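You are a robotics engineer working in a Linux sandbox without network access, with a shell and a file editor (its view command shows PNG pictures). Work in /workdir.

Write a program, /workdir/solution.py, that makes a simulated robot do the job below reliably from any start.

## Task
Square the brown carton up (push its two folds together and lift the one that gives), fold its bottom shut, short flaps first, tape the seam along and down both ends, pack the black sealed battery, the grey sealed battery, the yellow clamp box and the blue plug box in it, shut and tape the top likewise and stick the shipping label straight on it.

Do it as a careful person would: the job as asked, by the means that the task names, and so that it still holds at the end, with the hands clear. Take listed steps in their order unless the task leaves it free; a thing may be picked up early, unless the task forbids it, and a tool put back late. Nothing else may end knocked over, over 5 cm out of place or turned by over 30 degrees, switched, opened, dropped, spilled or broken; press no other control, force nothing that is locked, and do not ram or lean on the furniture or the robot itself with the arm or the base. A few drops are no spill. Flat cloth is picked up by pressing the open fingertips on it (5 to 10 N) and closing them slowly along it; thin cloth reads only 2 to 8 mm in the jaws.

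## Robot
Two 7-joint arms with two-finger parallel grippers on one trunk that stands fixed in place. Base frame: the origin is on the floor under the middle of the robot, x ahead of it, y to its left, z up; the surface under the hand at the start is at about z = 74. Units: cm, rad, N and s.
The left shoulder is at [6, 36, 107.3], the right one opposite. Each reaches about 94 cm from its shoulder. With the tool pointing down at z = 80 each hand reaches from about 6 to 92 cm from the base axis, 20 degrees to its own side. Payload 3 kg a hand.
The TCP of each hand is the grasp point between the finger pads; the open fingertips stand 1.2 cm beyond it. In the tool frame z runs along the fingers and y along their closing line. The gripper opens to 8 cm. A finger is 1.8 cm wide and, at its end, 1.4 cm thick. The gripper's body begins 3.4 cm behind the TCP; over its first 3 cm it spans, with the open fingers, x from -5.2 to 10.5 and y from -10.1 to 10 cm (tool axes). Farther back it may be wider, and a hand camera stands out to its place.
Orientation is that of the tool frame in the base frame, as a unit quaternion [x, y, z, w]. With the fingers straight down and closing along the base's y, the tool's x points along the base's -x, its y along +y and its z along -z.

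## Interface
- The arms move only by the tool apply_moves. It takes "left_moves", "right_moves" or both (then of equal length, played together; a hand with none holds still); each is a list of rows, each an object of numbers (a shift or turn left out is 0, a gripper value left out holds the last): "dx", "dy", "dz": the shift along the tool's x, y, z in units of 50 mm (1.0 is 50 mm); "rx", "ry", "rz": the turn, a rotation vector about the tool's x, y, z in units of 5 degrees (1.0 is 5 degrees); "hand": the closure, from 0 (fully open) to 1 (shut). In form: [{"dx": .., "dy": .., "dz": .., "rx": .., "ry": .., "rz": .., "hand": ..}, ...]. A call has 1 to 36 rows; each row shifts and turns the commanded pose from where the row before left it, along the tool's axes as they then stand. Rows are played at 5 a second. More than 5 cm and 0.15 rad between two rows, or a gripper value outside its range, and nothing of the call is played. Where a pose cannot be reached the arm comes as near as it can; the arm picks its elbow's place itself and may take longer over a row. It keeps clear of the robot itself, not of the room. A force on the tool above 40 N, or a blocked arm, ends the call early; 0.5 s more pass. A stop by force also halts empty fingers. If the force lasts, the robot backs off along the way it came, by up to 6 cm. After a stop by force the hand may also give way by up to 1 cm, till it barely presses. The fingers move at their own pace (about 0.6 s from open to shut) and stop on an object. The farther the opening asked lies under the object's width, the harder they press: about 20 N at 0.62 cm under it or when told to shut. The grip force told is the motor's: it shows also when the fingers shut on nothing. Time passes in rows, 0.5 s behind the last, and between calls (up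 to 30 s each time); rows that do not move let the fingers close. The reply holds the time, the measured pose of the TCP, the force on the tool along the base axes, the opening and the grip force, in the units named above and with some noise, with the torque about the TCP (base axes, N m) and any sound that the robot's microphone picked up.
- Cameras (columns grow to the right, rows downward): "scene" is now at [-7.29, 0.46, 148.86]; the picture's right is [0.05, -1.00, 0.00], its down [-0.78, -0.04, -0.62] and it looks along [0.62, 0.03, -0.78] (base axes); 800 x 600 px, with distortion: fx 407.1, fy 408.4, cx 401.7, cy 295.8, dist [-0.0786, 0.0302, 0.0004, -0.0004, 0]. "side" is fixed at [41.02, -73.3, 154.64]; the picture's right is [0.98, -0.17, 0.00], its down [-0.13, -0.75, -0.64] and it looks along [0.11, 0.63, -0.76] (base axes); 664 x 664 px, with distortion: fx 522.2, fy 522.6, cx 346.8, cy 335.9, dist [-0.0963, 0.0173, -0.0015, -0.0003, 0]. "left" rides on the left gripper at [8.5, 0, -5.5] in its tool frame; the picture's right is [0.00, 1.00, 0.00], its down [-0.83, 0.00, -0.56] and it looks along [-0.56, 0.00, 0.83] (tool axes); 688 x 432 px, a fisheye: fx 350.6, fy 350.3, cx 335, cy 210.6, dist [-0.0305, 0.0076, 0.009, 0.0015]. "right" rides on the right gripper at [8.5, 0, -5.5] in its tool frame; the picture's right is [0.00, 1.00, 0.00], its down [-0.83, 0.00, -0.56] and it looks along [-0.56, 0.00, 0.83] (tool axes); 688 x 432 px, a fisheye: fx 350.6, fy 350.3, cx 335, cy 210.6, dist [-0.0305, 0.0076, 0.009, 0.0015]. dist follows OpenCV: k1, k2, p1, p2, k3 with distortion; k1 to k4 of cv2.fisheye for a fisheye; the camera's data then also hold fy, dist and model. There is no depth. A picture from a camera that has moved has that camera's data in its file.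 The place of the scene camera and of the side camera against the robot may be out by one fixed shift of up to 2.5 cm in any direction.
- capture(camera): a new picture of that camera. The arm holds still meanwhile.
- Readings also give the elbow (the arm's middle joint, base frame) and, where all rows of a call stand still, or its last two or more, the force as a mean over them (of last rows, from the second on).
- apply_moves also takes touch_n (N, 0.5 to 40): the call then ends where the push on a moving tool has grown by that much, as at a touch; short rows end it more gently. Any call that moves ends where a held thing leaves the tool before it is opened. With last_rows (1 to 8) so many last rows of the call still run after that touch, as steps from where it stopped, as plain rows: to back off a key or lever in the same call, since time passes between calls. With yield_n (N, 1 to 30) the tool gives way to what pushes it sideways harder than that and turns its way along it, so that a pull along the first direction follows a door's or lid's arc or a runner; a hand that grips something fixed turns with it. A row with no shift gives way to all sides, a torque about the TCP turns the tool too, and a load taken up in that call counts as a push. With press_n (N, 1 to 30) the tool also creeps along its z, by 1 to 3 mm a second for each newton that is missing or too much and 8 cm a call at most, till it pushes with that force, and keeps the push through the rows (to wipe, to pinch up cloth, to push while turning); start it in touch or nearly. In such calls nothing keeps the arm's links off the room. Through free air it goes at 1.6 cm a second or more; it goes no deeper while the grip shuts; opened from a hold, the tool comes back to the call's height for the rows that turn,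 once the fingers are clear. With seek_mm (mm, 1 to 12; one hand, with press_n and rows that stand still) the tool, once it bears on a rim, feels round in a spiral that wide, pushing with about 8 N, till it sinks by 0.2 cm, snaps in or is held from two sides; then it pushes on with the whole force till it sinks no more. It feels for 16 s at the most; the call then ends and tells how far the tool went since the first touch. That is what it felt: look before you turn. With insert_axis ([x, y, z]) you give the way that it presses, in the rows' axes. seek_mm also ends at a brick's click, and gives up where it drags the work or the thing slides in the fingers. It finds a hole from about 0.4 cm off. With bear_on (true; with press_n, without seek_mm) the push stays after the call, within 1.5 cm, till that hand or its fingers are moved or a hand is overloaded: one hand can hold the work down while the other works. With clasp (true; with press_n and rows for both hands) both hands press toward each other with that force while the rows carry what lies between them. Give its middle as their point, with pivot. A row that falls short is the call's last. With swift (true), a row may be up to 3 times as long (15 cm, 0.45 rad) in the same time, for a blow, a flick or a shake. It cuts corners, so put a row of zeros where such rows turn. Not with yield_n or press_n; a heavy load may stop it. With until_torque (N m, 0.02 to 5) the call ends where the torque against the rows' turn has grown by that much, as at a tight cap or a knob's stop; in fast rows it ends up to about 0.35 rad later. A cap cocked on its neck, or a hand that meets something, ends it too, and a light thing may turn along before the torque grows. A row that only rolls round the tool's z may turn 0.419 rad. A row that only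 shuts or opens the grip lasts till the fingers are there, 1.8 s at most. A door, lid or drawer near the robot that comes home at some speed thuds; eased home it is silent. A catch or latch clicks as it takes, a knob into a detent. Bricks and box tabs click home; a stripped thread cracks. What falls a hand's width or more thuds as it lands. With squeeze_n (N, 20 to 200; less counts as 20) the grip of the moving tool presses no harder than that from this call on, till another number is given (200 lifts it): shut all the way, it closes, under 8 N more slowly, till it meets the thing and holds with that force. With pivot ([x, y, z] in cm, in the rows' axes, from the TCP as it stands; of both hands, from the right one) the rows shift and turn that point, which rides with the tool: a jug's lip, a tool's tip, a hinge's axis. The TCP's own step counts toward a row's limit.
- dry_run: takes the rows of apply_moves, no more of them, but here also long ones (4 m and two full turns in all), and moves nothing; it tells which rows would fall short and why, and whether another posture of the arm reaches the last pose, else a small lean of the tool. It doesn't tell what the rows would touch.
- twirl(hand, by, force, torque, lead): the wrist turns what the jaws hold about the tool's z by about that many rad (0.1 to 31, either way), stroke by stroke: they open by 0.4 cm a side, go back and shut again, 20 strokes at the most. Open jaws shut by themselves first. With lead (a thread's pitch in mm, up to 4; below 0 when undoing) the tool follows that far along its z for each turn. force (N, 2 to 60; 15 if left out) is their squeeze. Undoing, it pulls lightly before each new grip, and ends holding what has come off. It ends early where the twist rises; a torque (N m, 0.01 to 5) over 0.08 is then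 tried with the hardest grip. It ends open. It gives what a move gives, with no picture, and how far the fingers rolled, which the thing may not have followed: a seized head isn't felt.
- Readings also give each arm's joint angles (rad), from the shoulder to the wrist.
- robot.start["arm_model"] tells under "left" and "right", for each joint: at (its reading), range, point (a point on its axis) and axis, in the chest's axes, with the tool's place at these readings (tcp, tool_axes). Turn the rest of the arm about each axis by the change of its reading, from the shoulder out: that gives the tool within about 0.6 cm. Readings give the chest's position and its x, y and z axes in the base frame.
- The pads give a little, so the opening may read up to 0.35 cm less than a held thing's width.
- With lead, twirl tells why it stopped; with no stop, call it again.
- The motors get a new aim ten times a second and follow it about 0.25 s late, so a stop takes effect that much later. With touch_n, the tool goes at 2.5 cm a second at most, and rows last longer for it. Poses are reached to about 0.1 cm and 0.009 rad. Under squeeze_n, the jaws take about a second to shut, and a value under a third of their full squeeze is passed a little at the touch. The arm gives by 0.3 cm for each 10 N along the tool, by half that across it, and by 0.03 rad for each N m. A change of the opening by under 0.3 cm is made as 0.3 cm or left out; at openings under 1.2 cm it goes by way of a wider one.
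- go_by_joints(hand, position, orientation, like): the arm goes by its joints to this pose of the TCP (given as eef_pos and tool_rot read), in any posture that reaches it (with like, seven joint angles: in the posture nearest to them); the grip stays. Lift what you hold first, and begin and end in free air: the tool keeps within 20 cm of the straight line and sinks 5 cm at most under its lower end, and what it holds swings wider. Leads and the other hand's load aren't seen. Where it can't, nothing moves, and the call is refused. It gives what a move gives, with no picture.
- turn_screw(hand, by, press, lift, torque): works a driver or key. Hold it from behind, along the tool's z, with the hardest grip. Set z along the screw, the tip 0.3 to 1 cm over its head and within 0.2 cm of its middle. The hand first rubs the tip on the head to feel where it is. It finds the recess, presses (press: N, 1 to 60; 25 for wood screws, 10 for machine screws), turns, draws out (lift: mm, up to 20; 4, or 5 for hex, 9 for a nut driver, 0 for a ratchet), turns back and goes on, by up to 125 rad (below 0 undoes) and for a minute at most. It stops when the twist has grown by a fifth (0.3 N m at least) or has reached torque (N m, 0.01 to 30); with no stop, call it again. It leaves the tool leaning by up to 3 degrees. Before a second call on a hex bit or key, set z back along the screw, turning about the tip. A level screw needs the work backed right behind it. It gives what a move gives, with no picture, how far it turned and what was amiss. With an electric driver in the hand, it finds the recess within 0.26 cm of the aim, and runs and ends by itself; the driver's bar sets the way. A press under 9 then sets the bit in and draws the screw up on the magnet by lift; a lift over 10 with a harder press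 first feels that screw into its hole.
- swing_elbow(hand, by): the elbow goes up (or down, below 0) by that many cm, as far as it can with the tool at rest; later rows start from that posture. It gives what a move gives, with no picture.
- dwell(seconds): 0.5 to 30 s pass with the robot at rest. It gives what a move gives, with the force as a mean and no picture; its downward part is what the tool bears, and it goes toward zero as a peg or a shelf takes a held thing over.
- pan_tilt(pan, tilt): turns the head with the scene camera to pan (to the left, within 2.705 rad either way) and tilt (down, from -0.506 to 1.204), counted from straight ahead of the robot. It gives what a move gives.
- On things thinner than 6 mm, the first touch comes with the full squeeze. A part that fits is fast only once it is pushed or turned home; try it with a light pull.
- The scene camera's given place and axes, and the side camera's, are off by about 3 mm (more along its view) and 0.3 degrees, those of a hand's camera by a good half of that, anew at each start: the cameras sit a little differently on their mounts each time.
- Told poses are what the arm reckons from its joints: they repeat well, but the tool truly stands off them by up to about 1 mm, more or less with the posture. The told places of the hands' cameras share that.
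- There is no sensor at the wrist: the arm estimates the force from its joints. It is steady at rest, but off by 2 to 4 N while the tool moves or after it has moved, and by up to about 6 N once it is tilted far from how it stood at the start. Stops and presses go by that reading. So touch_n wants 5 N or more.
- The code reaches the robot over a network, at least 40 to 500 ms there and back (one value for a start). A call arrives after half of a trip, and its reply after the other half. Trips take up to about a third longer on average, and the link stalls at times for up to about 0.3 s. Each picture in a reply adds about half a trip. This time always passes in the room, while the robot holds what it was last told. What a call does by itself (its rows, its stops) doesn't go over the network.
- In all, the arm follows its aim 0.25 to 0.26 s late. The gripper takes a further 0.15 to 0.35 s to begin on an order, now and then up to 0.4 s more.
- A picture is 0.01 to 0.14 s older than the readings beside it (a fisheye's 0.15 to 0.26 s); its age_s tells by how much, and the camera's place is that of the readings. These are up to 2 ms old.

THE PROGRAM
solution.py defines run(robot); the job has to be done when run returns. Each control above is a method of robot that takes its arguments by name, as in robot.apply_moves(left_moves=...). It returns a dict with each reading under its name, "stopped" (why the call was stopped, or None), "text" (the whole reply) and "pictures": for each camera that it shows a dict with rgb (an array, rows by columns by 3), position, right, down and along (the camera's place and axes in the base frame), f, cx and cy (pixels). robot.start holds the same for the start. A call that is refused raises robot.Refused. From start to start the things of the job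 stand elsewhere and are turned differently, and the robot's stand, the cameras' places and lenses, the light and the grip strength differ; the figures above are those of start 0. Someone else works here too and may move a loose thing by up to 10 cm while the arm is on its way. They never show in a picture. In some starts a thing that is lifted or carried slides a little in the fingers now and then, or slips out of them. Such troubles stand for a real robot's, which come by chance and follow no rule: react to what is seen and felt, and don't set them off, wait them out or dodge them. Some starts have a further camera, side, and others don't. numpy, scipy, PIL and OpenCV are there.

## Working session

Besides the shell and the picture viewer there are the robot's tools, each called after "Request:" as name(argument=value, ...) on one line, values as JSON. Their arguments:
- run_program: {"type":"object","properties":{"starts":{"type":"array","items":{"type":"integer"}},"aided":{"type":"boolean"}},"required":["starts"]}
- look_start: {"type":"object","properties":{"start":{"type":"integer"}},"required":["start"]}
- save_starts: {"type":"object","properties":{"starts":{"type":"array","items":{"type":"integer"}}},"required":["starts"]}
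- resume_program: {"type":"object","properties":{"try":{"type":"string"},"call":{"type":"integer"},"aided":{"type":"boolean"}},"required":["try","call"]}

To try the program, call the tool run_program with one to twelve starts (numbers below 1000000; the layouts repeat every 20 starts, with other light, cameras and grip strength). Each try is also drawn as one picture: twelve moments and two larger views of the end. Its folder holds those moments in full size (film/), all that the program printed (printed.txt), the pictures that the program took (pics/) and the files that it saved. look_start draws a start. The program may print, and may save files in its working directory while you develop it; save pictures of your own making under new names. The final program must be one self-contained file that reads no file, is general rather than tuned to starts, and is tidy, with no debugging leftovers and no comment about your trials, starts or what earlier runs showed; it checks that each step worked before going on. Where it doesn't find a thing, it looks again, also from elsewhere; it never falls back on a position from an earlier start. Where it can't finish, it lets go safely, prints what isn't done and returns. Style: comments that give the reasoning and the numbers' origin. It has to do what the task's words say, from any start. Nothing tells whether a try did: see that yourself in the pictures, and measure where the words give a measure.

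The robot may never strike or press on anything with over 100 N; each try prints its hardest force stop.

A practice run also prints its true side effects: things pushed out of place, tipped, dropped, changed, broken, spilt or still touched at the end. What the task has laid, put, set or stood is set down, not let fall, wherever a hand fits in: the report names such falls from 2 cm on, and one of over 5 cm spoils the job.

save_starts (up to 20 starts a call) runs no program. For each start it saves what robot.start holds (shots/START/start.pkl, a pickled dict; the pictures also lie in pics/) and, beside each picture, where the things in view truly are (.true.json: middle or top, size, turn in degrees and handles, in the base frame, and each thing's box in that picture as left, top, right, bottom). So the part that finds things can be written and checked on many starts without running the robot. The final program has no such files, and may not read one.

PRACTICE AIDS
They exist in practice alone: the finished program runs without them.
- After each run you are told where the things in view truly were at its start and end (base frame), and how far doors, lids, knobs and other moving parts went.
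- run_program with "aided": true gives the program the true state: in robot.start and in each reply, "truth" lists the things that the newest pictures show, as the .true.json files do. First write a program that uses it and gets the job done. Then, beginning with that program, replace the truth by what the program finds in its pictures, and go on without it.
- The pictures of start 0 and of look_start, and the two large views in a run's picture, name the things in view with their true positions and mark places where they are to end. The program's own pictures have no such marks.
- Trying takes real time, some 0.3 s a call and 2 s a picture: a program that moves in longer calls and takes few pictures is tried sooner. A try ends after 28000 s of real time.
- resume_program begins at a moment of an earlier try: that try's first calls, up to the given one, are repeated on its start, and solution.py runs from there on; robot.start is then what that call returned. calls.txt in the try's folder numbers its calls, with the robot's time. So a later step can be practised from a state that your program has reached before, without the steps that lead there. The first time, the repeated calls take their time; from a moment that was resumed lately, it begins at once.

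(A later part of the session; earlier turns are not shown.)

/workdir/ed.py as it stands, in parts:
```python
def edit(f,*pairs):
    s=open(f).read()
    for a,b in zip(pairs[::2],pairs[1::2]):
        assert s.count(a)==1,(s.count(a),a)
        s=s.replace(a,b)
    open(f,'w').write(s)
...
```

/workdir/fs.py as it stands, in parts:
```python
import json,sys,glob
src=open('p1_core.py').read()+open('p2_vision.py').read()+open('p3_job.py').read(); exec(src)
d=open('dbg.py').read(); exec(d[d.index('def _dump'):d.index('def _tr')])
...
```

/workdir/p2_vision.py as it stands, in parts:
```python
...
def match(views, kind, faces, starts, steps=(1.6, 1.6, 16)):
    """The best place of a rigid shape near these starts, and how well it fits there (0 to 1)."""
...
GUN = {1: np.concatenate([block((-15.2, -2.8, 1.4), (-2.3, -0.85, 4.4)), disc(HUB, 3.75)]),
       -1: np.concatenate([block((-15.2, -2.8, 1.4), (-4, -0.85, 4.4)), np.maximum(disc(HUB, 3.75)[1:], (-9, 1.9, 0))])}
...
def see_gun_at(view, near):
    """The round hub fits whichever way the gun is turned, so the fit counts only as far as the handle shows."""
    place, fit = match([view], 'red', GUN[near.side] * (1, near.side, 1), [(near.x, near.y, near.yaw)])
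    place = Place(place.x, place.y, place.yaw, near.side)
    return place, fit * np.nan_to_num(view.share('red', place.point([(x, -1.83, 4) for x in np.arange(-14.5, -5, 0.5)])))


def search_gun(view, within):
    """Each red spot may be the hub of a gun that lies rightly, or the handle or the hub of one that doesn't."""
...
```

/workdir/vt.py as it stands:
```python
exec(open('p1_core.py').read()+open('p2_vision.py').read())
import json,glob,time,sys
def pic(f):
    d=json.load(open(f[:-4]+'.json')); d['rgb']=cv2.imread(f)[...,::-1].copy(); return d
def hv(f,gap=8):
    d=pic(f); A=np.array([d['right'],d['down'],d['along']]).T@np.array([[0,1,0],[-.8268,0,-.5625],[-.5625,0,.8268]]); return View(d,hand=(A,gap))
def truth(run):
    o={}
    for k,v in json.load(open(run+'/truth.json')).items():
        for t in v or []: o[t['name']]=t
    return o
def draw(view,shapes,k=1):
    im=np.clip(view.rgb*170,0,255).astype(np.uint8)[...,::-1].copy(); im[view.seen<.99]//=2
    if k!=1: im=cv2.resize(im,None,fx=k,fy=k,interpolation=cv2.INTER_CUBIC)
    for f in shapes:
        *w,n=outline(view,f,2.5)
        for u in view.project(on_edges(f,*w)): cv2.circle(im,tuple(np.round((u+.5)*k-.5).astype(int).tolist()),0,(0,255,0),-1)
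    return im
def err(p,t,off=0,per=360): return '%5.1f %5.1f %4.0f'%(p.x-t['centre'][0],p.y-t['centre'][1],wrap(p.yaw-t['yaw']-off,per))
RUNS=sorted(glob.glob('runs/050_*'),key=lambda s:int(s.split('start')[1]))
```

```bash
cd /workdir && sed -n 420,820p p3_job.py
```

```text
            return ((footprint(item.faces()) & busy).any() or item.place.y < self.station.y + 17
                    or np.linalg.norm((item.place.origin - SHOULDER)[:2]) > EASY_REACH + 4)

        for moved in range(10):
            names = [name for name, item in self.items.items() if in_the_way(item)]
            if not names:
                return moved
            # Those on the left go first, since they may stand where the others are to go.
            name = max(names, key=lambda name: self.items[name].place.y)
            self.set_aside(name, self.pick(name), busy)
        raise Trouble('the goods could not be moved out of the way')

    def drag(self, route):
        """Both hands press on the flat with about 8 N and slide it, 55 degrees at most with one hold."""
        route = [place for place in route if abs(place.yaw - self.flat.yaw) <= 55]
        yaw = wrap(route[len(route) // 2].yaw)
        ahead = 1 if abs(wrap(yaw + 90)) < 120 else -1      # the left hand takes the point that lies further left
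        axes, spots = {}, {}
        for hand, side in SIDE.items():
            # The cameras point away from each other, as far as the wrists allow. Hands that stand
            # one behind the other also keep to their own sides.
            away = frame(-Z, -ahead * side * X)
            rolls = [swing_and_roll(hand, place.axes @ away)[1] for place in route]
            axes[hand] = rot(Z, side * max(0, max(rolls) - 130)) @ away
            spots[hand] = V(1 - 10 * ahead * side, 4 * side * cos(self.flat.yaw), 0)
        self.arms.travel(22, OPEN, **{hand: self.flat(spots[hand] + 3.2 * Z, axes[hand]) for hand in HANDS})
        for hand in HANDS:
            self.arms.one(hand, self.flat(spots[hand] + 1.0 * Z, axes[hand]), step=0.3, touch_n=7)
            spots[hand][2] = min(self.arms.pose(hand)[0][2] - TABLE, 2.6) - 0.35
        self.arms.go(**{hand: [place(spots[hand], axes[hand]) for place in route] for hand in HANDS}, step=1.5, turn=3)
        self.arms.go(**{hand: shifted(self.arms.aim[hand], 3 * Z) for hand in HANDS}, step=1.5)
        self.flat = route[-1]

    def lay_out_flat(self):
        for _ in range(7):
            self.choose_station()
            route = self.drag_route()
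            if self.clear_way(route):
                self.see_flat()
            elif self.flat.apart(self.start) < 1.5 and abs(wrap(self.flat.yaw + 90)) < 3:
                return
            else:
                self.drag(route)
                self.see_flat()
        raise Trouble('the flat carton could not be moved into place')

    # -------------------------------------------------------------------------- squaring

    def push_folds(self, angle):
        """The left fingers stop the lower fold, the right ones push the upper one and lift it.

        Folded card springs back by about 42 degrees if it has been held a while, and by far more
        if not, so the walls are held at 135 degrees before they are let go at 90.
        """
        flat, arms = self.flat, self.arms

        def stop(lean, u=-12.5, high=0.12):
            return flat(V(u, 0, high + 1.8 * sin(lean)), frame(slant(X, lean), -X), TIP_AFT)

        def pusher(u, high, lean=12):
            return flat(V(u, 0, high), frame(slant(-X, lean), -X), TIP_FORE)

        def on_fold(deg, rise, squeeze):
            """Where the upper fold lies at that angle (the walls are 24 and 17 long between their creases)."""
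            reach = V(24 + 17 * cos(deg), 0, 17 * sin(deg))
            u, _, high = rot(Y, -rise) @ (reach - squeeze * unit(reach))
            return pusher(u - 12.6, high + 0.48, 12 - 0.17 * max(0, deg - 40))

        if angle < 15:
            arms.travel(16, 6.4, left=stop(5, -13.4, 1.2), right=pusher(30.6, 2))
            arms.go(left=[stop(5, -13.4), stop(5, -12.3)], right=[pusher(30.4, 1.1), pusher(29.6, 1.1)], step=1)
            arms.go(right=[on_fold(*point) for point in ((2, 0, 0), (2, 0, 0.4), (4, 0.5, 0.7), (8, 1, 0.7), (14, 2, 0.6),
                                                         (22, 2, 0.4), (30, 2, 0.3))], step=0.5)
        else:
            arms.travel(26, 6.4, left=stop(28, -15, 1.2), right=on_fold(angle - 5, 0, -3))
            arms.go(left=stop(28), right=on_fold(angle - 5, 0, -1), step=1)
        # The left hand leans away as its wall comes up.
        rest = [point for point in ((40, 1, 12), (50, 1, 20), (60, 1, 26), (70, 0.7, 28), (76, 0.4, 28), (81, 0, 28))
                if point[0] > angle]
        arms.go(left=[stop(lean if angle < 15 else 28) for _, _, lean in rest],
                right=[on_fold(deg, rise, 0) for deg, rise, _ in rest], step=1.5, turn=5)
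        expected = arms.aim['right'][0][2]
        arms.bear('right', 10, rows=4)
        held = arms.aim['right']
        arms.go(left=[stop(28, -14, 1), stop(20, -30, 22)], step=3, turn=7)
        if held[0][2] < expected - 1.2:                     # the fingers found no carton under them
            return

        def arc(deg, lift):
            return shifted(held, flat.axes @ V(17 * (cos(deg) - cos(81)), 0, 17 * (sin(deg) - sin(81)) + lift))

        arms.go(right=[arc(deg, 0.15 * (deg > 100)) for deg in (*range(85, 131, 5), 132)], step=1.5)
        arms.wait(12)
        arms.go(right=[arc(deg, 0.25) for deg in range(130, 89, -5)] + [arc(90, 0.6), arc(90, 1.2), arc(90, 3)], step=1.5)

    def square(self):
        for _ in range(4):
            if self.opened < 15:
                self.lay_out_flat()
            elif 80 < self.opened < 105:
                return
            self.push_folds(self.opened)
            self.see_lying()
        if not 80 < self.opened < 105:
            raise Trouble('the carton does not stay square')

    def see_lying(self):
        self.see_tube()
        if self.opened < 15:
            self.see_flat()

    def turn_over(self, place, look_again, half, wide, below, above, rolls, slopes):
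        """Clasps the carton between the open fingertips and turns it about the y of `place()`.

        The walls are `half` from the middle; the carton reaches `wide` ahead and behind, and
        `below` and `above` the hands. The hands roll and slope from the first number to the second.
        """
        arms, whole = self.arms, rolls[1] - rolls[0]

        def hands(deg, off, lift):
            slope = slopes[0] + (slopes[1] - slopes[0]) * deg / whole
            high = wide * sin(deg) + max(below * cos(deg), -above * cos(deg)) + lift
            return {hand: place()(V(0, side * (half + off + 0.9 * abs(sin(slope))), high),
                                  rot(Y, rolls[0] + deg) @ frame(-side * Y, Z) @ rot(Y, -slope), TIP)
                    for hand, side in SIDE.items()}

        def squeeze():
            return (arms.force('left') - arms.force('right')) @ place().axes[:, 1] / 2

        def clasp():
            self.park()
            arms.travel(32, 7.2, **hands(0, 5.5, 5))
            arms.go(**hands(0, 1.0, 0), step=2)
            free = squeeze()
            for off in (-0.4, -0.6, -0.8, -1.0):            # each arm gives 0.4 cm to 13 N
                arms.go(**hands(0, off, 0), step=0.4)
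                if squeeze() - free > 8:
                    return off
            raise Trouble('the hands did not get hold of the carton')

        off = self.attempt(clasp, look_again)
        poses = [hands(deg, off, 1.3) for deg in range(0, whole + 1, 15)]
        arms.go(**{hand: [pose[hand] for pose in poses] for hand in HANDS}, step=2, turn=5)
        poses = [hands(whole, off, 0.1), hands(whole, 0.8, 0.1)]
        arms.go(**{hand: [pose[hand] for pose in poses] for hand in HANDS}, step=0.4)
        arms.go(**hands(whole, 5.5, 5), step=2)
        self.park()

    def stand_up(self):
        """A quarter turn brings the bottom's flaps, which point at the robot, to the top."""
        def look_again():
            self.see_lying()
            self.square()

        self.turn_over(lambda: Place(self.flat.x, self.flat.y, self.flat.yaw + 90), look_again,
                       12.35, 13.6, 8.85, 8.85, (-20, 70), (15, 15))
        self.box, self.crease = Place(self.flat.x, self.flat.y, self.flat.yaw + 180), ON_FLAPS
        self.see_box(UPRIGHT)

    def turn_upright(self):
        self.turn_over(lambda: self.box, self.see_box, 8.85, 12.35, 11.2, 7.6, (-180, 0), (-30, 22))
        self.crease = ON_BOTTOM
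        self.see_box(UPRIGHT)

    # -------------------------------------------------------------------------- folding

    def on_long_flap(self, hand, out=0, radius=6.9, box=None):
        """The pose that pinches that hand's long flap, which leans out by that angle.

        The hands take opposite ends, their cameras turned away from each other.
        """
        side = SIDE[hand]
        turn = rot(X, -side * out)
        return (box or self.box)(V(6 if side > 0 else -8, side * SHORT, self.crease + BOARD) + radius * turn @ Z,
                                 turn @ frame(-Z, side * X))

    def spread_flap(self, hold):
        """Carries the carton onto the station by both long flaps, which keeps it square. The right
        hand then bends its flap outward, so that it stays out of the way, and holds it at `hold`."""
        arms, box, station = self.arms, self.box, self.station
        outs = {'left': 0, 'right': -self.flaps[1] if self.flaps[1] < -15 else 0}
        arms.travel(self.crease + 14, 4.5, **{hand: self.on_long_flap(hand, outs[hand], 12) for hand in HANDS})
        arms.go(**{hand: self.on_long_flap(hand, outs[hand]) for hand in HANDS}, step=1.5)
        arms.jaws(0, *HANDS, squeeze_n=60)
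        if not all(0.1 < arms.gap(hand) < 0.8 for hand in HANDS):
            raise Trouble('the fingers missed a flap')
        turn = wrap(station.yaw - box.yaw)
        route = [Place(*(box.origin * (1 - t) + station.origin * t)[:2], box.yaw + turn * t) for t in np.linspace(0, 1, 7)]
        arms.go(**{hand: [shifted(self.on_long_flap(hand, outs[hand], box=place), 0.6 * Z) for place in route]
                   + [self.on_long_flap(hand, outs[hand], box=station)] for hand in HANDS}, step=2, turn=5)
        self.box, self.flaps = station, SPREAD
        arms.go(right=[self.on_long_flap('right', out) for out in (16, 32, 48, 64) if out > outs['right']], step=1, turn=4)
        arms.wait(6)
        arms.go(right=[self.on_long_flap('right', out) for out in ((64 + hold) / 2, hold)], step=1, turn=4)
        self.free = ('left',)
        arms.jaws(3.2, 'left')
        arms.go(left=self.on_long_flap('left', 0, 14))

    def release_flap(self, hold):
        self.arms.go(right=[self.on_long_flap('right', out) for out in ((hold + 34) / 2, 34)], step=1, turn=4)
        self.arms.jaws(3.2, 'right')
        self.arms.go(right=self.on_long_flap('right', 34, 14))
        self.free = HANDS

    def fold(self):
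        """Folds the short flaps in and the long ones over them.

        The carton is light, so a flap is led by a fingertip on its edge: that push goes down into
        the table, where one against its face would tip the carton. Each is held a moment to set.
        """
        self.see_box(SPREAD)
        arms, box, short, long = self.arms, self.box, self.crease, self.crease + BOARD

        def short_edge(end, deg, radius=FLAP, dz=0):
            return box(V(end * (LONG - radius * sin(deg)), 0, short + radius * cos(deg) + dz), frame(slant(Y, 20), Y), TIP_AFT)

        def on_both_short(high, y=-2.8):
            return box(V(0, y, short + high), frame(slant(Y, 25), Y), TIP_AFT)

        def left_edge(deg, radius=FLAP, dz=-0.3):
            return box(V(-9.5, SHORT - radius * sin(deg), long + radius * cos(deg) + dz),
                       frame(slant(heading(-35), 20), -heading(-35)), TIP_FORE)

        def on_left_flap(high, y):
            return box(V(-2, y, long + BOARD / 2 + high), frame(slant(-Y, 30), Y), TIP_FORE)

        def behind_right_flap(deg, radius):
            return box(V(4, radius * sin(deg) - SHORT - BOARD / 2 * cos(deg), long + radius * cos(deg) + BOARD / 2 * sin(deg)),
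                       frame(slant(Y, 50), Y), TIP_FORE if deg < 40 else TIP_AFT)

        arms.travel(short + 16, 0, left=box(V(-4, 24, short + 18), rolled('left', 45)), right=short_edge(1, 0, 12))
        for end in (1, -1):
            arms.go(right=[short_edge(end, 0, 12), short_edge(end, 0, 9.3)], step=3)
            arms.go(right=[short_edge(end, deg, dz=-0.3) for deg in (0, 5, 10, 20, 30, 45, 60, 75, 90, 100, 108)], step=0.8)
            arms.wait(3)
            arms.go(right=[short_edge(end, *point) for point in ((90,), (70,), (50, 10), (30, 13))], step=1.5)
        # The open fingers hold both short flaps down until the left long one has come over them.
        arms.go(right=[on_both_short(12), on_both_short(5)], gap=OPEN, step=3)
        arms.go(right=on_both_short(-0.2), step=1)
        arms.go(left=[left_edge(0, 13), left_edge(0, 9.5)], step=3)
        arms.go(left=[left_edge(deg) for deg in (0, 5, 10, 20, 30, 44)], step=0.8)
        out = min(-50, self.flaps[1] - 16)
        arms.go(right=[on_both_short(6, -4.8), on_both_short(14, -10.8), behind_right_flap(out, 14)], step=4)
        arms.jaws(2.4, 'right')
        arms.go(left=[left_edge(deg) for deg in (52, 60, 70, 80)] + [left_edge(89, 8.4, 0.1)],
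                right=[behind_right_flap(out, radius) for radius in (14, 14, 14, 10, 7.2)], step=0.8)
        arms.wait(4)
        # The left hand moves onto its flap's face and presses the carton down while the last flap is pushed over.
        arms.go(left=[left_edge(70, FLAP, 0.2), left_edge(50, 9, 0.3), left_edge(40, 13), on_left_flap(11, 6),
                      on_left_flap(6, 3.5)], step=3)
        arms.go(left=[on_left_flap(3, 3.5), on_left_flap(0.2, 3)], step=0.8)
        arms.bear('left', 16)
        arms.go(right=[behind_right_flap(deg, 6.8 if deg < 50 else 6) for deg in (-35, -15, 0, 15, 30, 45, 60, 75, 88)], step=1)
        arms.wait(6)
        arms.settle('left')
        arms.go(left=[on_left_flap(*point) for point in ((1, 3), (3, 3.5), (6, 5), (9, 7), (12, 9))],
                right=[behind_right_flap(*point) for point in ((70, 6), (52, 6), (30, 7), (10, 10), (0, 16))], step=2)
        self.see_box((50, 50, 89, 89))
        if min(self.flaps[:2]) < 35:
            raise Trouble('the long flaps do not stay folded')

    def fold_bottom(self):
        self.attempt(lambda: self.spread_flap(34), self.see_box)
        self.release_flap(34)
        self.fold()

    # -------------------------------------------------------------------------- taping

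    def gun_goal(self):
        """Just short of the gun's own place; or, if it has to be turned over first, where there is room for that."""
        if self.gun.side < 0:
            return Place(self.home.x - 3, self.box.y - 34, -47, -1)
        return Place(*self.home.point(-3 * X)[:2], self.home.yaw + 8)

    def gun_route(self, others):
        """A way for the gun's roll to its goal, bowed as little as it takes to pass all else."""
        goal, points, (front, _, right, _) = self.gun_goal(), cloud(*GUN_PARTS)[::4], self.edges
        start, end, turn = self.gun.point(HUB), goal.point(HUB), wrap(goal.yaw - self.gun.yaw)

        def place_at(hub, yaw):
            return Place(*(hub - Place(0, 0, yaw, goal.side).point(HUB))[:2], yaw, goal.side)

        def route(bow, turn, during):
            return [place_at(start * (1 - t) + end * t + bow * sin(180 * t), self.gun.yaw + turn * ramp(t, *during))
                    for t in np.linspace(0, 1, 13)]

        def cost(way):
            places = route(*way)[1:]
            tight = sum(max(0, 2.5 - clearance(place.point(points), others)) for place in places)
            over = sum(max(0, front + 6 - place.x, right + 6 - place.y) for place in places)
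            return np.linalg.norm(way[0]) + abs(way[1]) / 10 + 20 * (tight + over)

        return route(*min(itertools.product([V(x, y, 0) for x in range(-14, 15, 7) for y in range(-14, 15, 7)],
                                            (turn, turn - math.copysign(360, turn)), ((0, 0.5), (0.25, 0.75), (0.5, 1))), key=cost))

    def slide_gun(self):
        """The open fingertips press on the roll and slide the gun toward its place, as far as they can follow."""
        arms = self.arms
        others = self.fixtures(gun=False) + self.goods() + [solid(self.box, (-12.5, -9, 0), (12.5, 9, self.crease + 4))]
        route, ways = self.gun_route(others), []
        for hand, spin, lean in itertools.product(HANDS, range(0, 360, 15), (0, 20)):
            axes = rot(Z, spin) @ rot(Y, lean) @ DOWN

            def can(pose):
                return (-70 < swing_and_roll(hand, pose[1])[1] < 150 and clearance(hand_cloud(pose, 5), others) > 0.5
                        and np.linalg.norm(backed(pose, 24)[0] - SHOULDER * (1, SIDE[hand], 1)) < EASY_REACH + 6)

            poses = list(itertools.takewhile(can, (place(HUB, axes, TIP_FORE if lean else TIP) for place in route)))
            if len(poses) > 2:
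                rolls = [swing_and_roll(hand, pose[1])[1] for pose in poses]
                ways.append((len(poses) - lean / 15 - abs(np.mean(rolls) - 40) / 100, hand, poses))
        if not ways:
            raise Trouble('the tape gun lies where no hand gets at it')
        _, hand, poses = max(ways, key=lambda way: way[0])
        arms.travel(self.crease + 12, 5, **{hand: shifted(poses[0], 2.5 * Z)})
        arms.one(hand, shifted(poses[0], -0.5 * Z), step=0.3, touch_n=8)
        touch = arms.aim[hand][0] - poses[0][0]
        arms.one(hand, [shifted(pose, touch) for pose in poses[:1] * 5 + poses], step=1.5, turn=4, press_n=14, may_stop=True)
        arms.one(hand, shifted(arms.aim[hand], 3 * Z), step=1.5)

    def turn_gun_over(self):
        """Stands the gun on the edge that its roll and its roller make, and lays it over with a new grip."""
        arms, gun, edge = self.arms, self.gun, 8.33 * heading(43)
        laid = Place(*gun.point(2 * edge + 5.8 * unit(edge))[:2], gun.yaw + 94)

        def raised(place, deg, point, axes):
            hinge, turn = place.point(edge), rot(np.cross(Z, place.axes @ edge), deg)
            position, axes = place(point, axes)
            return hinge + turn @ (position - hinge), turn @ axes

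        for place, angles, grip in ((gun, range(0, 91, 10), (GUN_GRIP - 2.8 * X, DOWN)),
                                    (laid, range(90, 29, -10), (GUN_GRIP - 10.5 * X, frame(edge, heading(133))))):
            way = [raised(place, deg, *grip) for deg in angles]
            arms.travel(30, 6, right=backed(way[0], 5))
            if arms.go(right=way[0], step=0.5, touch_n=12):
                raise Trouble('the fingers missed the tape gun')
            arms.jaws(0, 'right', squeeze_n=85)
            arms.go(right=way, step=1.2, turn=4)
            arms.jaws(6, 'right')
            arms.go(right=backed(way[-1], 7), step=1)

    def see_gun(self):
        """Looks at the gun from close by. One that has fallen is first brought back to its place."""
        for _ in range(12):
            before, goal = self.gun, self.gun_goal() if self.home else self.gun
            if before.apart(goal) > (12 if before.side > 0 else 5) or abs(wrap(before.yaw - goal.yaw)) > 25:
                self.slide_gun()
                self.find_gun()
                continue
            # Tilted toward the roll, the camera has the handle and the hub in one picture.
            self.arms.travel(self.crease + 12, OPEN, right=look_pose(before.point((-14, -2, 30)), before.point((-4, -1, 3)),
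                                                                     -before.axes[:, 0]))
            self.gun, fit = see_gun_at(self.view('right'), before)
            if fit < 0.5:
                self.find_gun()
            elif self.gun.apart(before) < 3 and before.side < 0:
                self.turn_gun_over()
                self.find_gun()
            elif self.gun.apart(before) < 3:
                self.home = self.home or self.gun
                return
        raise Trouble('the tape gun could not be brought back to its place')

    def take_gun(self):
        arms = self.arms
        for _ in range(3):
            self.see_gun()
            # On the handle alone a weak grip is prised open by 4 N at the roller. So the fingers
            # slide along it until one of them bears on the roll, which they push 0.8 cm ahead.
            short = self.gun(GUN_GRIP - 2 * X, DOWN)
            arms.travel(12, 5.5, right=shifted(short, 4 * Z))
            if not arms.go(right=short, step=0.5, touch_n=12):
                arms.jaws(2.7, 'right')
                arms.go(right=self.gun(GUN_GRIP + 0.8 * X, DOWN), step=0.4)
                arms.jaws(0, 'right', squeeze_n=85)
                if abs(arms.gap('right') - 2.2) < 0.5:
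                    self.put_back['right'] = self.return_gun
                    return
                arms.jaws(4, 'right')
            arms.go(right=[short, shifted(short, 10 * Z)], step=2)
        raise Trouble('the tape gun could not be picked up')

    def lifting_gun(self):
        """The gun's head may lie under the label's free end, so it is swung aside before it is lifted."""
        swung = rot(Z, 22) @ rot(Y, 2) @ DOWN
        return [self.gun(GUN_GRIP + 0.7 * Z, rot(Y, 2) @ DOWN), self.gun(GUN_GRIP + 0.7 * Z, swung), self.gun(GUN_GRIP + 10 * Z, swung)]

    def return_gun(self):
        arms, (_, y, high) = self.arms, self.roller_at()
        self.gun = self.home
        over = shifted(arms.aim['right'], max(0, self.crease + 5 - high) * Z)
        way = [over, shifted(over, -(y + 24) * Y)] if y > -12 else []
        arms.go(right=way + [self.roller(-2, 12, 50, -28, 60), self.lifting_gun()[-1]], step=3.5)
        arms.go(right=self.lifting_gun()[::-1], step=1.6, turn=6)
        arms.go(right=self.gun(GUN_GRIP, DOWN), step=0.3, touch_n=10)
        arms.jaws(3.6, 'right')
        self.put_back.pop('right', None)
        arms.go(right=[self.gun(GUN_GRIP + by, DOWN) for by in (-1.2 * X, -1.2 * X + 12 * Z)], step=2.5)

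    def handle_angle(self):
        """How the gun is turned in the jaws: its handle's top passes right under the hand's camera."""
```

```bash
cd /workdir && sed -n 820,1140p p3_job.py; cat dbg.py
```

```text
        """How the gun is turned in the jaws: its handle's top passes right under the hand's camera."""
        view, (position, axes) = self.view('right'), self.arms.pose('right')
        across = np.array([(7, y, -1.45) for y in np.arange(-3.5, 3.5, 0.05)])
        red = sample(view.colour('red')[0], view.project([position + across @ axes.T]))[0]
        if red.sum() < 15:
            raise Trouble('the tape gun is not seen in the fingers')
        return bearing(red @ across)

    def roller(self, x, high, lean, y=0, tip=0):
        """The pose with the roller there; `lean` turns the handle from upright toward the robot, `tip` to the left.

        The gun is carried low and tipped: should it slip, it then falls flat on the side that it lay on.
        """
        turned = rot(Z, self.askew)
        return self.box(V(x, y, high), rot(X, -tip) @ frame(Y, V(-sin(lean), 0, cos(lean))) @ turned.T, turned @ ROLLER)

    def roller_at(self):
        position, axes = self.arms.pose('right')
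        return self.box.local(position + axes @ rot(Z, self.askew) @ ROLLER)

    def feel(self, start, toward, lean, give, most):
        """Steps the roller toward the carton until it lags its aim by `give`, or has gone `most`.

        The wrist's give is a finer gauge than the force that the arm estimates. A weak grip is
        prised open before the wrist gives that much; it then presses as hard as it can.
        Returns the last aim, and whether the give was reached.
        """
        def lag():
            return (aim - self.roller_at()) @ toward

        aim, gone = start, 0.0
        free = lag()
        while gone < most and lag() - free < give:
            gone = min(most, gone + max(0.2, give + 0.1 - (lag() - free)))
            aim = start + gone * toward
            self.arms.go(right=self.roller(aim[0], aim[2], lean), step=0.4)
        return aim, lag() - free >= give

    def touch(self, start, toward, give):
        aim, met = self.feel(start, toward, 8, give, 3.5)
        if not met:
            raise Trouble('the roller did not meet the carton')
        return aim

    def run_tape(self):
        """Up the far wall, along the seam toward the robot, and down the near wall."""
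        arms, box, top = self.arms, self.box, self.crease + 1.5 * BOARD
        wall = LONG + BOARD / 2 + ROLLER_RADIUS

        def on_both_flaps(high):
            return box(V(-7.5, 0, top + high), frame(slant(heading(-52), 33), -heading(-52)), TIP_FORE)

        def beside_seam(high):
            return box(V(-2, 6.3, top + high), frame(slant(-Y, 38), Y), TIP_FORE)

        arms.travel(top + 12, OPEN, left=on_both_flaps(7))
        arms.go(left=on_both_flaps(0.3), step=0.8)
        arms.bear('left', 16)
        straight, self.askew, low = self.handle_angle(), 0.0, top - 6.5
        arms.go(right=self.lifting_gun(), step=1.6, turn=6)
        arms.go(right=[self.roller(15, 12, 40, -32, 55), self.roller(17, 11, 20, -20, 50), self.roller(17, 5, 8, -12, 45),
                       self.roller(17, min(low, 8), 8, -3, 30),
                       self.roller(wall + 1.6, low, 8)], step=3)
        touching = self.touch(V(wall + 1.6, 0, low), -X, 0.25)
        corner = self.roller_at()[0] - ROLLER_RADIUS
        # The tape's end takes hold under 5 N, at 0.1 cm of give a newton; then it is heard to unroll.
        for give, most in ((0.42, 2.2), (0.6, 2.7), (0.8, 3.2)):
            arms.go(right=self.roller(touching[0], low, 8), step=0.5)
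            far = self.feel(touching, -X, 8, give, most)[0][0]
            arms.go(right=self.roller(far, top - 0.5, 8), step=0.6)
            if 'rip' in arms.heard:
                break
            arms.go(right=[self.roller(wall + 1.6, high, 8) for high in (top - 0.5, low)], step=1)
        else:
            raise Trouble('the tape does not take hold')
        arms.go(right=[self.roller(corner + 0.6, top + 0.9, 8), self.roller(corner + 0.2, top + 1.6, 8),
                       self.roller(corner - 0.6, top + 1.8, 8)], step=0.6)
        high = self.touch(V(corner - 0.6, 0, top + 1.8), -Z, 0.2)[2]
        arms.go(right=self.roller(3.5, high, 8), step=0.7)
        # A third of the seam is taped and holds; the left hand makes way.
        arms.settle('left')
        arms.go(left=[shifted(arms.aim['left'], 3 * Z), shifted(arms.aim['left'], 5 * Z + 6 * Y), beside_seam(4)], step=2)
        arms.settle('left')
        arms.go(left=beside_seam(0.3), step=1)
        arms.bear('left', 14)
        # The blade trails the roller and bites once the gun stands within 55 degrees of the near wall.
        near = corner - 2 * LONG - BOARD
        arms.go(right=[self.roller(-5, high, 22), self.roller(near, high + 0.05, 55), self.roller(near - 1.0, high - 0.1, 60),
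                       self.roller(near - 1.8, high - 1.0, 65), self.roller(near - 1.9, top - 1.5, 65)], step=0.7, turn=3)
        x = self.feel(V(near - 1.9, 0, top - 1.5), X, 65, 0.35, 1.7)[0][0]
        reckoned = self.roller_at()
        sagged = 2 * top - 1.5 - reckoned[2]                # the aim that puts the roller level with the top
        # A weak grip has been prised by up to 8 degrees now, which would leave the blade above the wall.
        self.askew = self.handle_angle() - straight
        x += self.roller_at()[0] - reckoned[0]
        # At a lean of 43 degrees the blade meets the wall. Tilting on about the blade lifts the roller
        # off, which draws the tape taut over the teeth.
        for depth, (off, lean) in itertools.product((7.0, 7.3), ((0, 62), (0, 43), (0.3, 40), (0.9, 37), (1.6, 34), (2.4, 33))):
            arms.go(right=self.roller(x - off, sagged - depth, lean), step=0.7, turn=3)
            if 'snap' in arms.heard and lean < 50:
                break
        arms.go(right=[self.roller(x - 3, top - 6.5, 38), self.roller(x - 3.5, top - 5.5, 35, -5, 10)], step=1)
        arms.settle('left')
        arms.go(left=[shifted(arms.aim['left'], by) for by in (5 * Z, 8 * Z + 12 * Y)],
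                right=[self.roller(-16, top - 4, 35, -15, 35), self.roller(-9, 12, 42, -23, 50)], step=3)

    def taped(self):
        """Looks at the seam and at 4.5 cm of each end wall below it.

        The tape is glossy, so its own colour varies; but it is always redder than the card beside it, by 0.12 or more.
        """
        top, redder = self.crease + 1.5 * BOARD, []
        self.see_box(SHUT)
        self.arms.travel(top + 12, may_stop=True,
                         **{hand: self.box(V(16 * end, 3 * end, top + 10), frame(-Z, end * X)) for hand, end in SIDE.items()})
        for hand, end in SIDE.items():
            view = self.view(hand)
            line = V(*[(end * x, 0, top) for x in range(12)], *[(end * (LONG + BOARD / 2), 0, top - z) for z in (1.5, 2.5, 3.5, 4.5)])
            on, beside = (sample(view.red, view.project(self.box.point([line + y * Y for y in ys]))).mean(0)
                          for ys in ((-1.2, -0.6, 0.6, 1.2), (-4.4, -3.8, 3.8, 4.4)))
            redder += list(on - beside)
        return min(redder) > 0.06

    def tape(self):
        """If the gun slips out on its way back, it is fetched, and the seam is taped again only if that is needed."""
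        laid = []

        def once():
            self.park()
            if not laid:
                self.take_gun()
                self.run_tape()
                self.return_gun()
                self.park()
            if not laid and not self.taped():
                raise Trouble('the tape does not lie along the whole seam and down both ends')
            if laid:
                self.see_gun()

        def look_again():
            self.see_box()
            if min(self.flaps[:2]) > 80 and self.taped():
                laid.append(True)
            self.find_gun()

        self.attempt(once, look_again, 4)

    # -------------------------------------------------------------------------- packing

    def put_in(self, item, end, lean, opening):
        arms, (long, wide, high) = self.arms, item.size

        def inside(x, height, lean=0, y=PACK_Y):
            return self.box(V(x, y, height), rot(Y, -lean) @ frame(-Z, Y))

        # As far toward the end as the hand's body (10.3 to each side, 3.4 up) stays 0.4 cm off the wall.
        x = end * (11.6 - 10.3 * cos(lean) + 3.4 * sin(lean))
        down = FLOOR + (high - GRIP_DEPTH) * cos(lean) + wide / 2 * sin(lean)
        above, low = FLOOR + high + TERMINALS + 2, 4.1
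        # The item passes the right wall's edge with 1 cm to spare; only then does the camera need room at the left flap.
        entry, passed = long / 2 - 7.5, self.crease + high - GRIP_DEPTH - 0.6
        if not self.carry(item, inside(0, 27, y=entry)):
            return
        if not arms.go(left=[inside(0, passed, y=entry), inside(0, passed - 1, y=-3.2), inside(0, 11, y=-3.2),
                             inside(end * 0.8, above + 1.5)], step=2, may_stop=True):
            arms.go(left=[inside(x, down + 2, end * lean), inside(x, down - 0.05, end * lean)], step=0.4, turn=3, touch_n=12)
        if arms.pose('left')[0][2] > TABLE + down + 1.6 and self.still_holds(item):
            raise Trouble('the %s does not go into the carton' % item.name)
        del self.put_back['left']
        if not self.holds(item):
            return
        # Opening slowly lets a leaning item settle onto its base.
        arms.go(left=[(*arms.aim['left'], gap) for gap in np.linspace(wide, min(OPEN, wide + (3 if lean else 1)), 4)])
        arms.go(left=[inside(x, above + 0.6, end * lean), inside(-end * 0.9, above)], step=1, turn=5)
        if opening is not None:
            arms.jaws(0, 'left')
            if lean > 10:
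                arms.go(left=inside(-end * 0.9, low), step=0.5, touch_n=12)
            else:       # it stands too near the middle for upright fingers to get behind it
                arms.go(left=[inside(-end * 3.1, above - 0.4, -end * 20), inside(-end * 3.1, low + 1.1, -end * 20),
                              inside(-end, low + 0.7)], step=0.5, turn=4, touch_n=15)
            blocked = arms.go(left=inside(end * 1.3, low, -4 if lean > 10 else 0), step=0.5, turn=4, touch_n=20)
            if opening and not blocked:
                arms.go(left=[(*arms.aim['left'], gap) for gap in np.linspace(0.8, opening, 10)])
                arms.jaws(4, 'left')
        arms.go(left=[inside(0, above), inside(0, 11, y=-3.3), inside(0, 27, y=-3.3)], step=3)

    def covered(self):
        """The area (cm2) in the carton where no card shows from above, at the height of the goods' tops."""
        self.arms.travel(27, OPEN, left=self.box(V(0, 1, 27), frame(-Z, Y)))
        grid = [(x, y, 4.5) for x in np.arange(-11.5, 11.6, 0.5) for y in np.arange(-8, 8.1, 0.5)]
        return (1 - self.view('left').share('brown', self.box.point(grid))) * len(grid) / 4

    def pack_item(self, before, name, end, lean, opening):
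        """Takes the area that was covered before, and returns the one that is covered with the item in."""
        for _ in range(5):
            local, item = self.pick(name), self.items[name]
            if abs(local[1][2, 0]) > 0.1:                   # taken at a slant, it would not go in upright
                self.set_aside(name, local, self.kept_free())
                continue
            self.put_in(item, end, lean, opening)
            covered = self.covered()
            if covered - before > 0.4 * item.size[0] * min(item.size[1:]):
                del self.items[name]
                return covered
            self.find_item(name)
        raise Trouble('the %s could not be packed' % name)

    def pack(self):
        """The right hand holds its flap out of the way, and the carton with it, while the left one packs."""
        self.spread_flap(52)
        self.see_box((0, -52, 0, 0))
        self.flaps = SPREAD
        covered = self.covered()
        for name, *how in PACKING:
            if name in self.items:
                covered = self.pack_item(covered, name, *how)
        self.release_flap(52)

    # -------------------------------------------------------------------------- labelling

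    @staticmethod
    def on_label_end(place, deg, gap, lean, lift=0.0):
        """The inner finger's pad at the label's near end, while that end is bent up by `deg`.

        The end stands 3.8 cm out over the feeder's lip. The place is that of the label's middle.
        """
        axes = frame(slant(X, lean), -Y)
        across = X * cos(lean) + Z * sin(lean)
        return (*place(V(-1.9 - 3.8 * cos(deg), 0, 3.8 * sin(deg) + lift) + gap / 2 * across + 0.4 * axes[:, 2], axes), gap)

    def take_label(self):
        arms = self.arms
        for _ in range(4):
            arms.travel(24, OPEN, right=look_pose(self.label.point((-9, -3, 30)), self.label.point((0, 0, LABEL_HIGH)), -X - Y))
            view, before = self.view('right'), self.label
            place, fit = see_label([view], [(before.x, before.y, before.yaw)])
            self.label = place if fit > 0.55 else self.find('label', lambda view: search_label(view, on_table(self.edges)), view)
            if fit > 0.55 and place.apart(before) < 3:
                break
        else:
            raise Trouble('the label was not seen clearly')

        def end(deg, gap, lean=27):
            return self.on_label_end(self.label, deg, gap, lean, LABEL_HIGH)

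        # One finger lifts the free end while the other hovers over the label; then they close on it.
        # The hand leans less at first, or its body would brush the tape gun.
        forward, level = self.label.axes[:, 0], end(0, 5.7, 20)
        arms.travel(16, 5.7, right=shifted(level, 4 * Z - 3 * forward))
        arms.go(right=[shifted(level, -3 * forward), shifted(level, 0.1 * forward)], step=1)
        arms.go(right=[shifted(end(*point), 0.1 * forward) for point in ((15, 5.7, 23), (30, 5.7, 27))], step=0.5)
        arms.go(right=[end(*point) for point in ((33, 4.6), (40, 3.2), (50, 2.2), (58, 1.2), (63, 0.3), (63, 0), (63, 0))])
        arms.jaws(0, 'right', squeeze_n=40)
        held = arms.aim['right']
        arms.go(right=[shifted(held, ahead * forward + up * Z) for ahead, up in ((1, 2), (2, 5), (2, 9), (0, 14))], step=1.2)
        bed = cloud(((-1, -3, LABEL_HIGH), (5, 3, LABEL_HIGH)))
        if self.view('right').share('white', self.label.point(bed)) > 0.6:
            raise Trouble('the label is still on its feeder')

    def stick_label(self):
        arms, top = self.arms, self.crease + 1.5 * BOARD
        self.park()
        self.attempt(self.take_label, self.see_box)
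        place = Place(*self.box.point(LABEL_AT)[:2], self.box.yaw)

        def hanging(x, high, lean):
            return place(V(x, 0, top + high), frame(slant(X, lean), -Y))

        # The far end touches first, and the rest is rolled down from it.
        arms.go(right=hanging(1, 13, 40), step=3)
        arms.go(right=[hanging(0, 8, 40), hanging(-2.5, 5.5, 35), hanging(-3.5, 3.3, 27)], step=1)
        arms.go(right=[self.on_label_end(place, *point, top) for point in
                       ((63, 1.5, 24), (63, 3, 19), (60, 4.5, 14), (56, 6, 9), (52, 7.5, 4), (48, 7.5, 0), (42, 7.5, -4))])
        arms.go(right=self.on_label_end(place, 33, 7.5, -4, top), step=0.2)
        # The outer finger presses the label down at its far end, in its middle and at its near end.
        pressing = arms.aim['right']
        for back in (0, 3.8, 7.5):
            spot = shifted(pressing, -back * place.axes[:, 0])
            if back:
                arms.go(right=[shifted(arms.aim['right'], 0.7 * Z), shifted(spot, 0.5 * Z)], step=0.5)
            arms.go(right=shifted(spot, -1.0 * Z), step=0.15, touch_n=10)
        arms.go(right=hanging(0, 14, 0), step=3)
        views = self.watch(self.box.point(top * Z))
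        (_, _, yaw), fit = refine(views, 'white', standing(LABEL + top * Z), (place.x, place.y, place.yaw), (2, 2, 15),
                                  (2, 1.2, 0.8, 0.5, 0.35))
        LOG('# label', yaw - place.yaw, fit)
        if fit < 0.5 or abs(yaw - place.yaw) > 6:
            raise Trouble('the label is not seen to lie flat and straight on the carton')

    # -------------------------------------------------------------------------- the whole

    def steps(self):
        def step(work, look_again):
            return lambda: self.attempt(work, look_again)

        return [('finding the things', self.survey),
                ('squaring the carton up', step(self.square, self.see_lying)),
                ('standing it up', self.stand_up),
                ('folding the bottom', self.fold_bottom),
                ('taping the bottom', self.tape),
                ('turning the carton over', self.turn_upright),
                ('packing it', step(self.pack, self.see_box)),
                ('folding the top', self.fold),
                ('taping the top', self.tape),
                ('sticking the label on', self.stick_label)]


def run(robot):
    job = Job(robot)
    steps = job.steps()
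    for done, (_, step) in enumerate(steps):
        try:
            step()
        except (Trouble, robot.Refused) as why:
            job.let_go()
            print('Stopped: %s. Not done: %s.' % (why, ', '.join(name for name, _ in steps[done:])))
            return
    job.park()


# ===== practice-only logging =====
import sys as _sys, json as _json, time as _time, traceback as _tb
_log = open('log.txt', 'w')
def LOG(*a): print(*a, file=_log, flush=True)
_T = {}; _W = ['']
JOINTS = True
_J0 = solid.__code__.co_firstlineno - 6
def _carton():
    o = []
    for n, v in _T.items():
        if n == 'brown carton inside': o.append('B%s/%d' % (v['top'], v['yaw']))
        elif n == 'brown carton' and abs(v['tilt'] - 90) > 1: o.append('C%s/%d/t%d' % (v['centre'], v['yaw'], v['tilt']))
        elif n.endswith('flap') and 1.5 <= abs(v['now']) and abs(v['now'] - 90) > 1.5: o.append('%s=%d' % (''.join(w[:1] if w != 'back' else 'k' for w in n.split()[2:4]), round(v['now'])))
        elif n == 'red tape gun' and any(w in _W[0] for w in ('gun', 'run_tape', 'experi', 'feel')): o.append('G%s/%d/t%d' % (v['centre'], v['yaw'], v['tilt']) if _job[0].arms.gap('right') > 3 else 'Gh%s/%d/t%d' % (np.round((v['centre'] - _job[0].arms.pose('right')[0]) @ _job[0].arms.pose('right')[1] + V(2.8, -1.83, 0), 1).tolist(), v['yaw'], v['tilt']))
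        elif n in GOODS and 'put_in' in _W[0] and v['centre'][1] < 20: o.append('%s%s/%d/t%d' % (n[:3], v['centre'], v['yaw'], v['tilt']))
        elif n.endswith('left wall'): o.append('w=%d' % v['now'])
    return ' '.join(sorted(o)).replace(', ', ',')
def _where():
    f = _sys._getframe(2)
    while f.f_code.co_name in ('go', 'one', 'travel', 'jaws', 'bear', 'wait', 'take', 'view', 'unwind', '<listcomp>', '<dictcomp>'): f = f.f_back
    return '%s:%d' % (f.f_code.co_name[:10], f.f_lineno - _J0)
_take = Arms.take
_prev = ''
_moved = [HANDS]
_go = Arms.go
def go(self, left=None, right=None, **k):
    _moved[0] = [h for h, w in zip(HANDS, (left, right)) if w is not None]
    try: return _go(self, left, right, **k)
    finally: _moved[0] = HANDS
Arms.go = go
def _logged(self, reply):
    _take(self, reply)
    if reply.get('truth') is not None:
        _T.clear(); _T.update({t['name']: t for t in reply['truth']})
    if reply.get('pictures'):
        LOG('%6.1f %s PIC %s' % (self.now['time_s'], _where(), list(reply['pictures'])))
        with open('pics.jsonl', 'a') as f: f.write(_json.dumps(dict(t=reply.get('time_s'), at=_where(), cam=list(reply['pictures']), truth=reply.get('truth'), gap={h: self.gap(h) for h in HANDS}, state=_dump(_job[0]))) + '\n')
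        return reply
    global _prev
    _W[0] = _where(); c = _carton(); c, _prev = ('' if c == _prev else c), c
    L = self.now; r = lambda v: '[' + ','.join('%.0f' % x for x in v) + ']'; q = lambda v: '[' + ','.join('%.1f' % x for x in v) + ']'
    short = [k[:12] + str(reply[k]) for k in reply if 'out of reach' in k]
    LOG('%6.1f' % L['time_s'], _where(), *['%s%s F%s g%.1f%s' % (h[0].upper(), q(L[h + '_eef_pos']), r(L[h + '_force']), L[h + '_finger_gap'], '/%dN' % L[h + '_finger_force'] if L[h + '_finger_force'] > 5 and L[h + '_finger_gap'] > 1 else '') for h in HANDS if h in _moved[0]], c,
        *(['J' + ''.join(q(L[h + '_joint angles']) for h in HANDS if h in _moved[0])] if JOINTS and {_sys._getframe(k).f_code.co_name for k in (1, 2, 3)} & {'travel', 'unwind'} or short else []), reply.get('heard') or '', ('!! ' + reply['stopped'][11:130].replace('the force on the tool changed by as much as was asked', 'TOUCH').split('; the comm')[0]) if reply.get('stopped') else '', *short)
    return reply
Arms.take = _logged
def _dump(o):
    if isinstance(o, Job): return {k: _dump(v) for k, v in vars(o).items() if k not in ('robot', 'arms', 'put_back')}
    if isinstance(o, Place): return ['#P', float(o.x), float(o.y), float(o.yaw), o.side]
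    if isinstance(o, Item): return ['#I', o.name, _dump(o.place), list(o.size)]
    if isinstance(o, np.ndarray): return ['#A', o.tolist()]
    if isinstance(o, dict): return {k: _dump(v) for k, v in o.items()}
    if isinstance(o, (list, tuple)): return [_dump(v) for v in o]
    return o.item() if isinstance(o, np.generic) else o
def _load(o):
    if isinstance(o, dict): return {k: _load(v) for k, v in o.items()}
    if isinstance(o, list) and o and o[0] == '#P': return Place(*o[1:])
    if isinstance(o, list) and o and o[0] == '#I': return Item(o[1], _load(o[2]), tuple(o[3]))
    if isinstance(o, list) and o and o[0] == '#A': return np.array(o[1])
    if isinstance(o, list): return [_load(v) for v in o]
    return o
def _tr(n):
    t = _T.get(n); return t and '%s %s t%s' % (t.get('centre') or t.get('top'), t['yaw'], t.get('tilt'))
def _wrap(owner, name, show):
    f = getattr(owner, name) if owner else globals()[name]
    def g(*a, **k):
        r = f(*a, **k); LOG('       >', name, show(r, *a)); return r
    setattr(owner, name, g) if owner else globals().__setitem__(name, g)
_wrap(Job, 'see_flat', lambda r, j: (j.flat, _tr('brown carton')))
_wrap(Job, 'covered', lambda r, j: round(r))
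_wrap(Job, 'handle_angle', lambda r, j: round(r, 1))
_wrap(Job, 'taped', lambda r, j: r)
_lg = Job.let_go
def _let_go(j):
    e = _sys.exc_info()[1]; e and LOG('TROUBLE', repr(e)[:120], [f.name + ':' + str(f.lineno - _J0) for f in _tb.extract_tb(e.__traceback__)][-4:]); _lg(j)
Job.let_go = _let_go
_wrap(Job, 'see_tube', lambda r, j: (j.flat, round(j.opened), _tr('brown carton'), _carton()))
_wrap(Job, 'see_box', lambda r, j, *a: (j.box, np.round(j.flaps), _carton()))
_wrap(Job, 'still_there', lambda r, j, n: (r, n, j.items[n].place, j.items[n].size, _tr(n)))
_wrap(Job, 'find_item', lambda r, j, n, *a: (n, j.items[n].place, j.items[n].size, _tr(n)))
_wrap(Job, 'choose_station', lambda r, j: (j.station, j.start))
_wrap(Job, 'find_gun', lambda r, j, *a: (j.gun, j.gun.side, _tr('red tape gun')))
_wrap(Job, 'take_gun', lambda r, j: (j.gun, _tr('red tape gun')))
_wrap(Job, 'take_label', lambda r, j: (j.label, _tr('shipping label')))
_wrap(Job, 'feel', lambda r, j, *a: (np.round(r[0], 2), r[1], np.round(j.roller_at(), 2)))
_wrap(Job, 'put_in', lambda r, j, i, *a: (i.name, _tr(i.name)))
_wrap(Arms, 'reaches', lambda r, a, h, w: (r, np.round(w[-1][0]), np.round(w[-1][1][:, 2], 1)))
_refine = refine
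def refine(*a, **k):
    r = _refine(*a, **k)
    if _sys._getframe(1).f_code.co_name in ('see_box', 'see_tube', 'survey'): LOG('       > refine', np.round(r[0], 1), 'fit %.2f' % r[1])
    return r
_job = [None]
_steps = Job.steps
def _all_steps(self):
    _job[0] = self
    if RESUME: vars(self).update(_load(RESUME['state']))
    def logged(k, name, step):
        def go():
            LOG('=== STEP', k, name)
            with open('steps.jsonl', 'a') as f: f.write(_json.dumps(dict(step=k, t=self.arms.now['time_s'], state=_dump(self))) + '\n')
            try: step()
            except BaseException as e:
                LOG('FAILED', repr(e), ''.join(_tb.format_tb(e.__traceback__)[-3:]) if not isinstance(e, Trouble) else [f.name + ':' + str(f.lineno) for f in _tb.extract_tb(e.__traceback__)]); raise
        return name, go
    return [logged(k, *s) for k, s in enumerate(_steps(self))][RESUME['step'] if RESUME else 0:LAST + 1]
Job.steps = _all_steps
```

```bash
cd /workdir && cat t11.py; cat ed.py; cat ls_; cat lq; ls runs | tail -20
```

```text
exec(open('vt.py').read())
for r in RUNS:
    f=sorted(glob.glob(r+'/pics/*scene.png'))[1]; v=View(pic(f)); T=truth(r); t=time.time()
    p,fit=search_gun(v,on_table(table_edges(v))); print(r[-7:],err(p,T['red tape gun']),'fit %.2f %.1fs'%(fit,time.time()-t),T['red tape gun']['yaw'], end=' | ' if RUNS.index(r)%2==0 else '\n')
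for f in ('267_scene','269_left','272_right'):
    f='runs/077_start7/pics/%s.png'%f; v=View(pic(f)) if 'scene' in f else hv(f); print(search_gun(v,on_table((22,100,-70,70))))
for f in ('196_scene','198_left','201_right'):
    f='runs/078_start7/pics/%s.png'%f; v=View(pic(f)) if 'scene' in f else hv(f); r=search_gun(v,on_table((22,100,-70,70))); print(r, r[0] and r[0].side)
def edit(f,*pairs):
    s=open(f).read()
    for a,b in zip(pairs[::2],pairs[1::2]):
        assert s.count(a)==1,(s.count(a),a)
        s=s.replace(a,b)
    open(f,'w').write(s)
def between(f,a,b,new):
    s=open(f).read(); assert s.count(a)==1,(s.count(a),a); i=s.index(a); k=s.index(b,i) if b else len(s)
    open(f,'w').write(s[:i]+new+s[k:])
#!/bin/bash
# ls_ runprefix : one-line events per run
for d in /workdir/runs/$1*; do echo "## $(basename $d) $(grep -c . $d/printed.txt)"; grep -E 'TROUBLE|FAILED|!!|# label|taped False|thud|crack|still_there \((np.)?False|run_tape.*snap|find_item' $d/log.txt | grep -vE "TOUCH|snap, rip|rip, snap, rip" | awk 'NR>4 || !/find_item/' | sed -E 's/ [fkrl][bt]=-?[0-9]+//g; s/B\[[^ ]* //; s/ J\[[^ ]*//; s/(bla|blu|gre|yel)\[[^ ]* //g; s/ w=[0-9]+//; s/np\.//; s/ +/ /g; s/\(the readings.*//; s/(run_tape:[0-9]+) R[^ ]* (F[^ ]* g[^ ]*).* snap/\1 \2 snap/' | cut -c1-${2:-170}; done
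#!/bin/bash
W=260 /workdir/lg $1 | sed -E 's/ [fkrl][bt]=-?[0-9]+//g; s/L\[4[12]\.[0-9],4[12][^R]*//; s/B\[[^ ]* //; s/ J\[[^ ]*//; s/ +$//' | cut -c1-${2:-130}
069_start3
070_start3
071_start3
072_start0
072_start1
072_start2
072_start3
072_start4
072_start6
073_start3
074_start3
075_start0
075_start10
075_start11
075_start7
075_start8
075_start9
076_start7
077_start7
078_start7
```

```bash
cd /workdir && cat > /tmp/e.py <<'E'
from ed import *
edit('p2_vision.py', '''    """The round hub fits whichever way the gun is turned, so the fit counts only as far as the handle shows."""
    place, fit = match([view], 'red', GUN[near.side] * (1, near.side, 1), [(near.x, near.y, near.yaw)])
''', '''    """The round hub fits whichever way the gun is turned, so the fit counts only as far as the handle shows.

    With the plate on top, a third of the outline is the plate's and not quite where the shape has it.
    """
    place, fit = match([view], 'red', GUN[near.side] * (1, near.side, 1), [(near.x, near.y, near.yaw)])
    fit *= 1 if near.side > 0 else 1.5
''')
E
PYTHONPATH=. python3 /tmp/e.py && python3 t11.py | tail -8 && ./mk
```

```text
_start9  -0.2  -0.8    0 fit 0.95 0.4s 33.0 | start10  -0.8   0.0    0 fit 0.89 0.4s 32.0
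start12   1.0   1.2    0 fit 0.84 0.4s 36.0 | start14   1.7   0.5    1 fit 0.88 0.4s 43.0
((66.9, -0.3, -183.1 deg), np.float64(0.0))
((72.3, -8.0, -57.8 deg), np.float64(0.0))
((66.7, 5.4, -187.5 deg), np.float64(0.0))
((76.0, 25.2, -161.3 deg), np.float64(0.0)) 1
((70.6, 13.9, -108.9 deg), np.float64(0.5971842028555416)) -1
((70.7, 13.1, -111.0 deg), np.float64(0.6176448379570417)) -1
```

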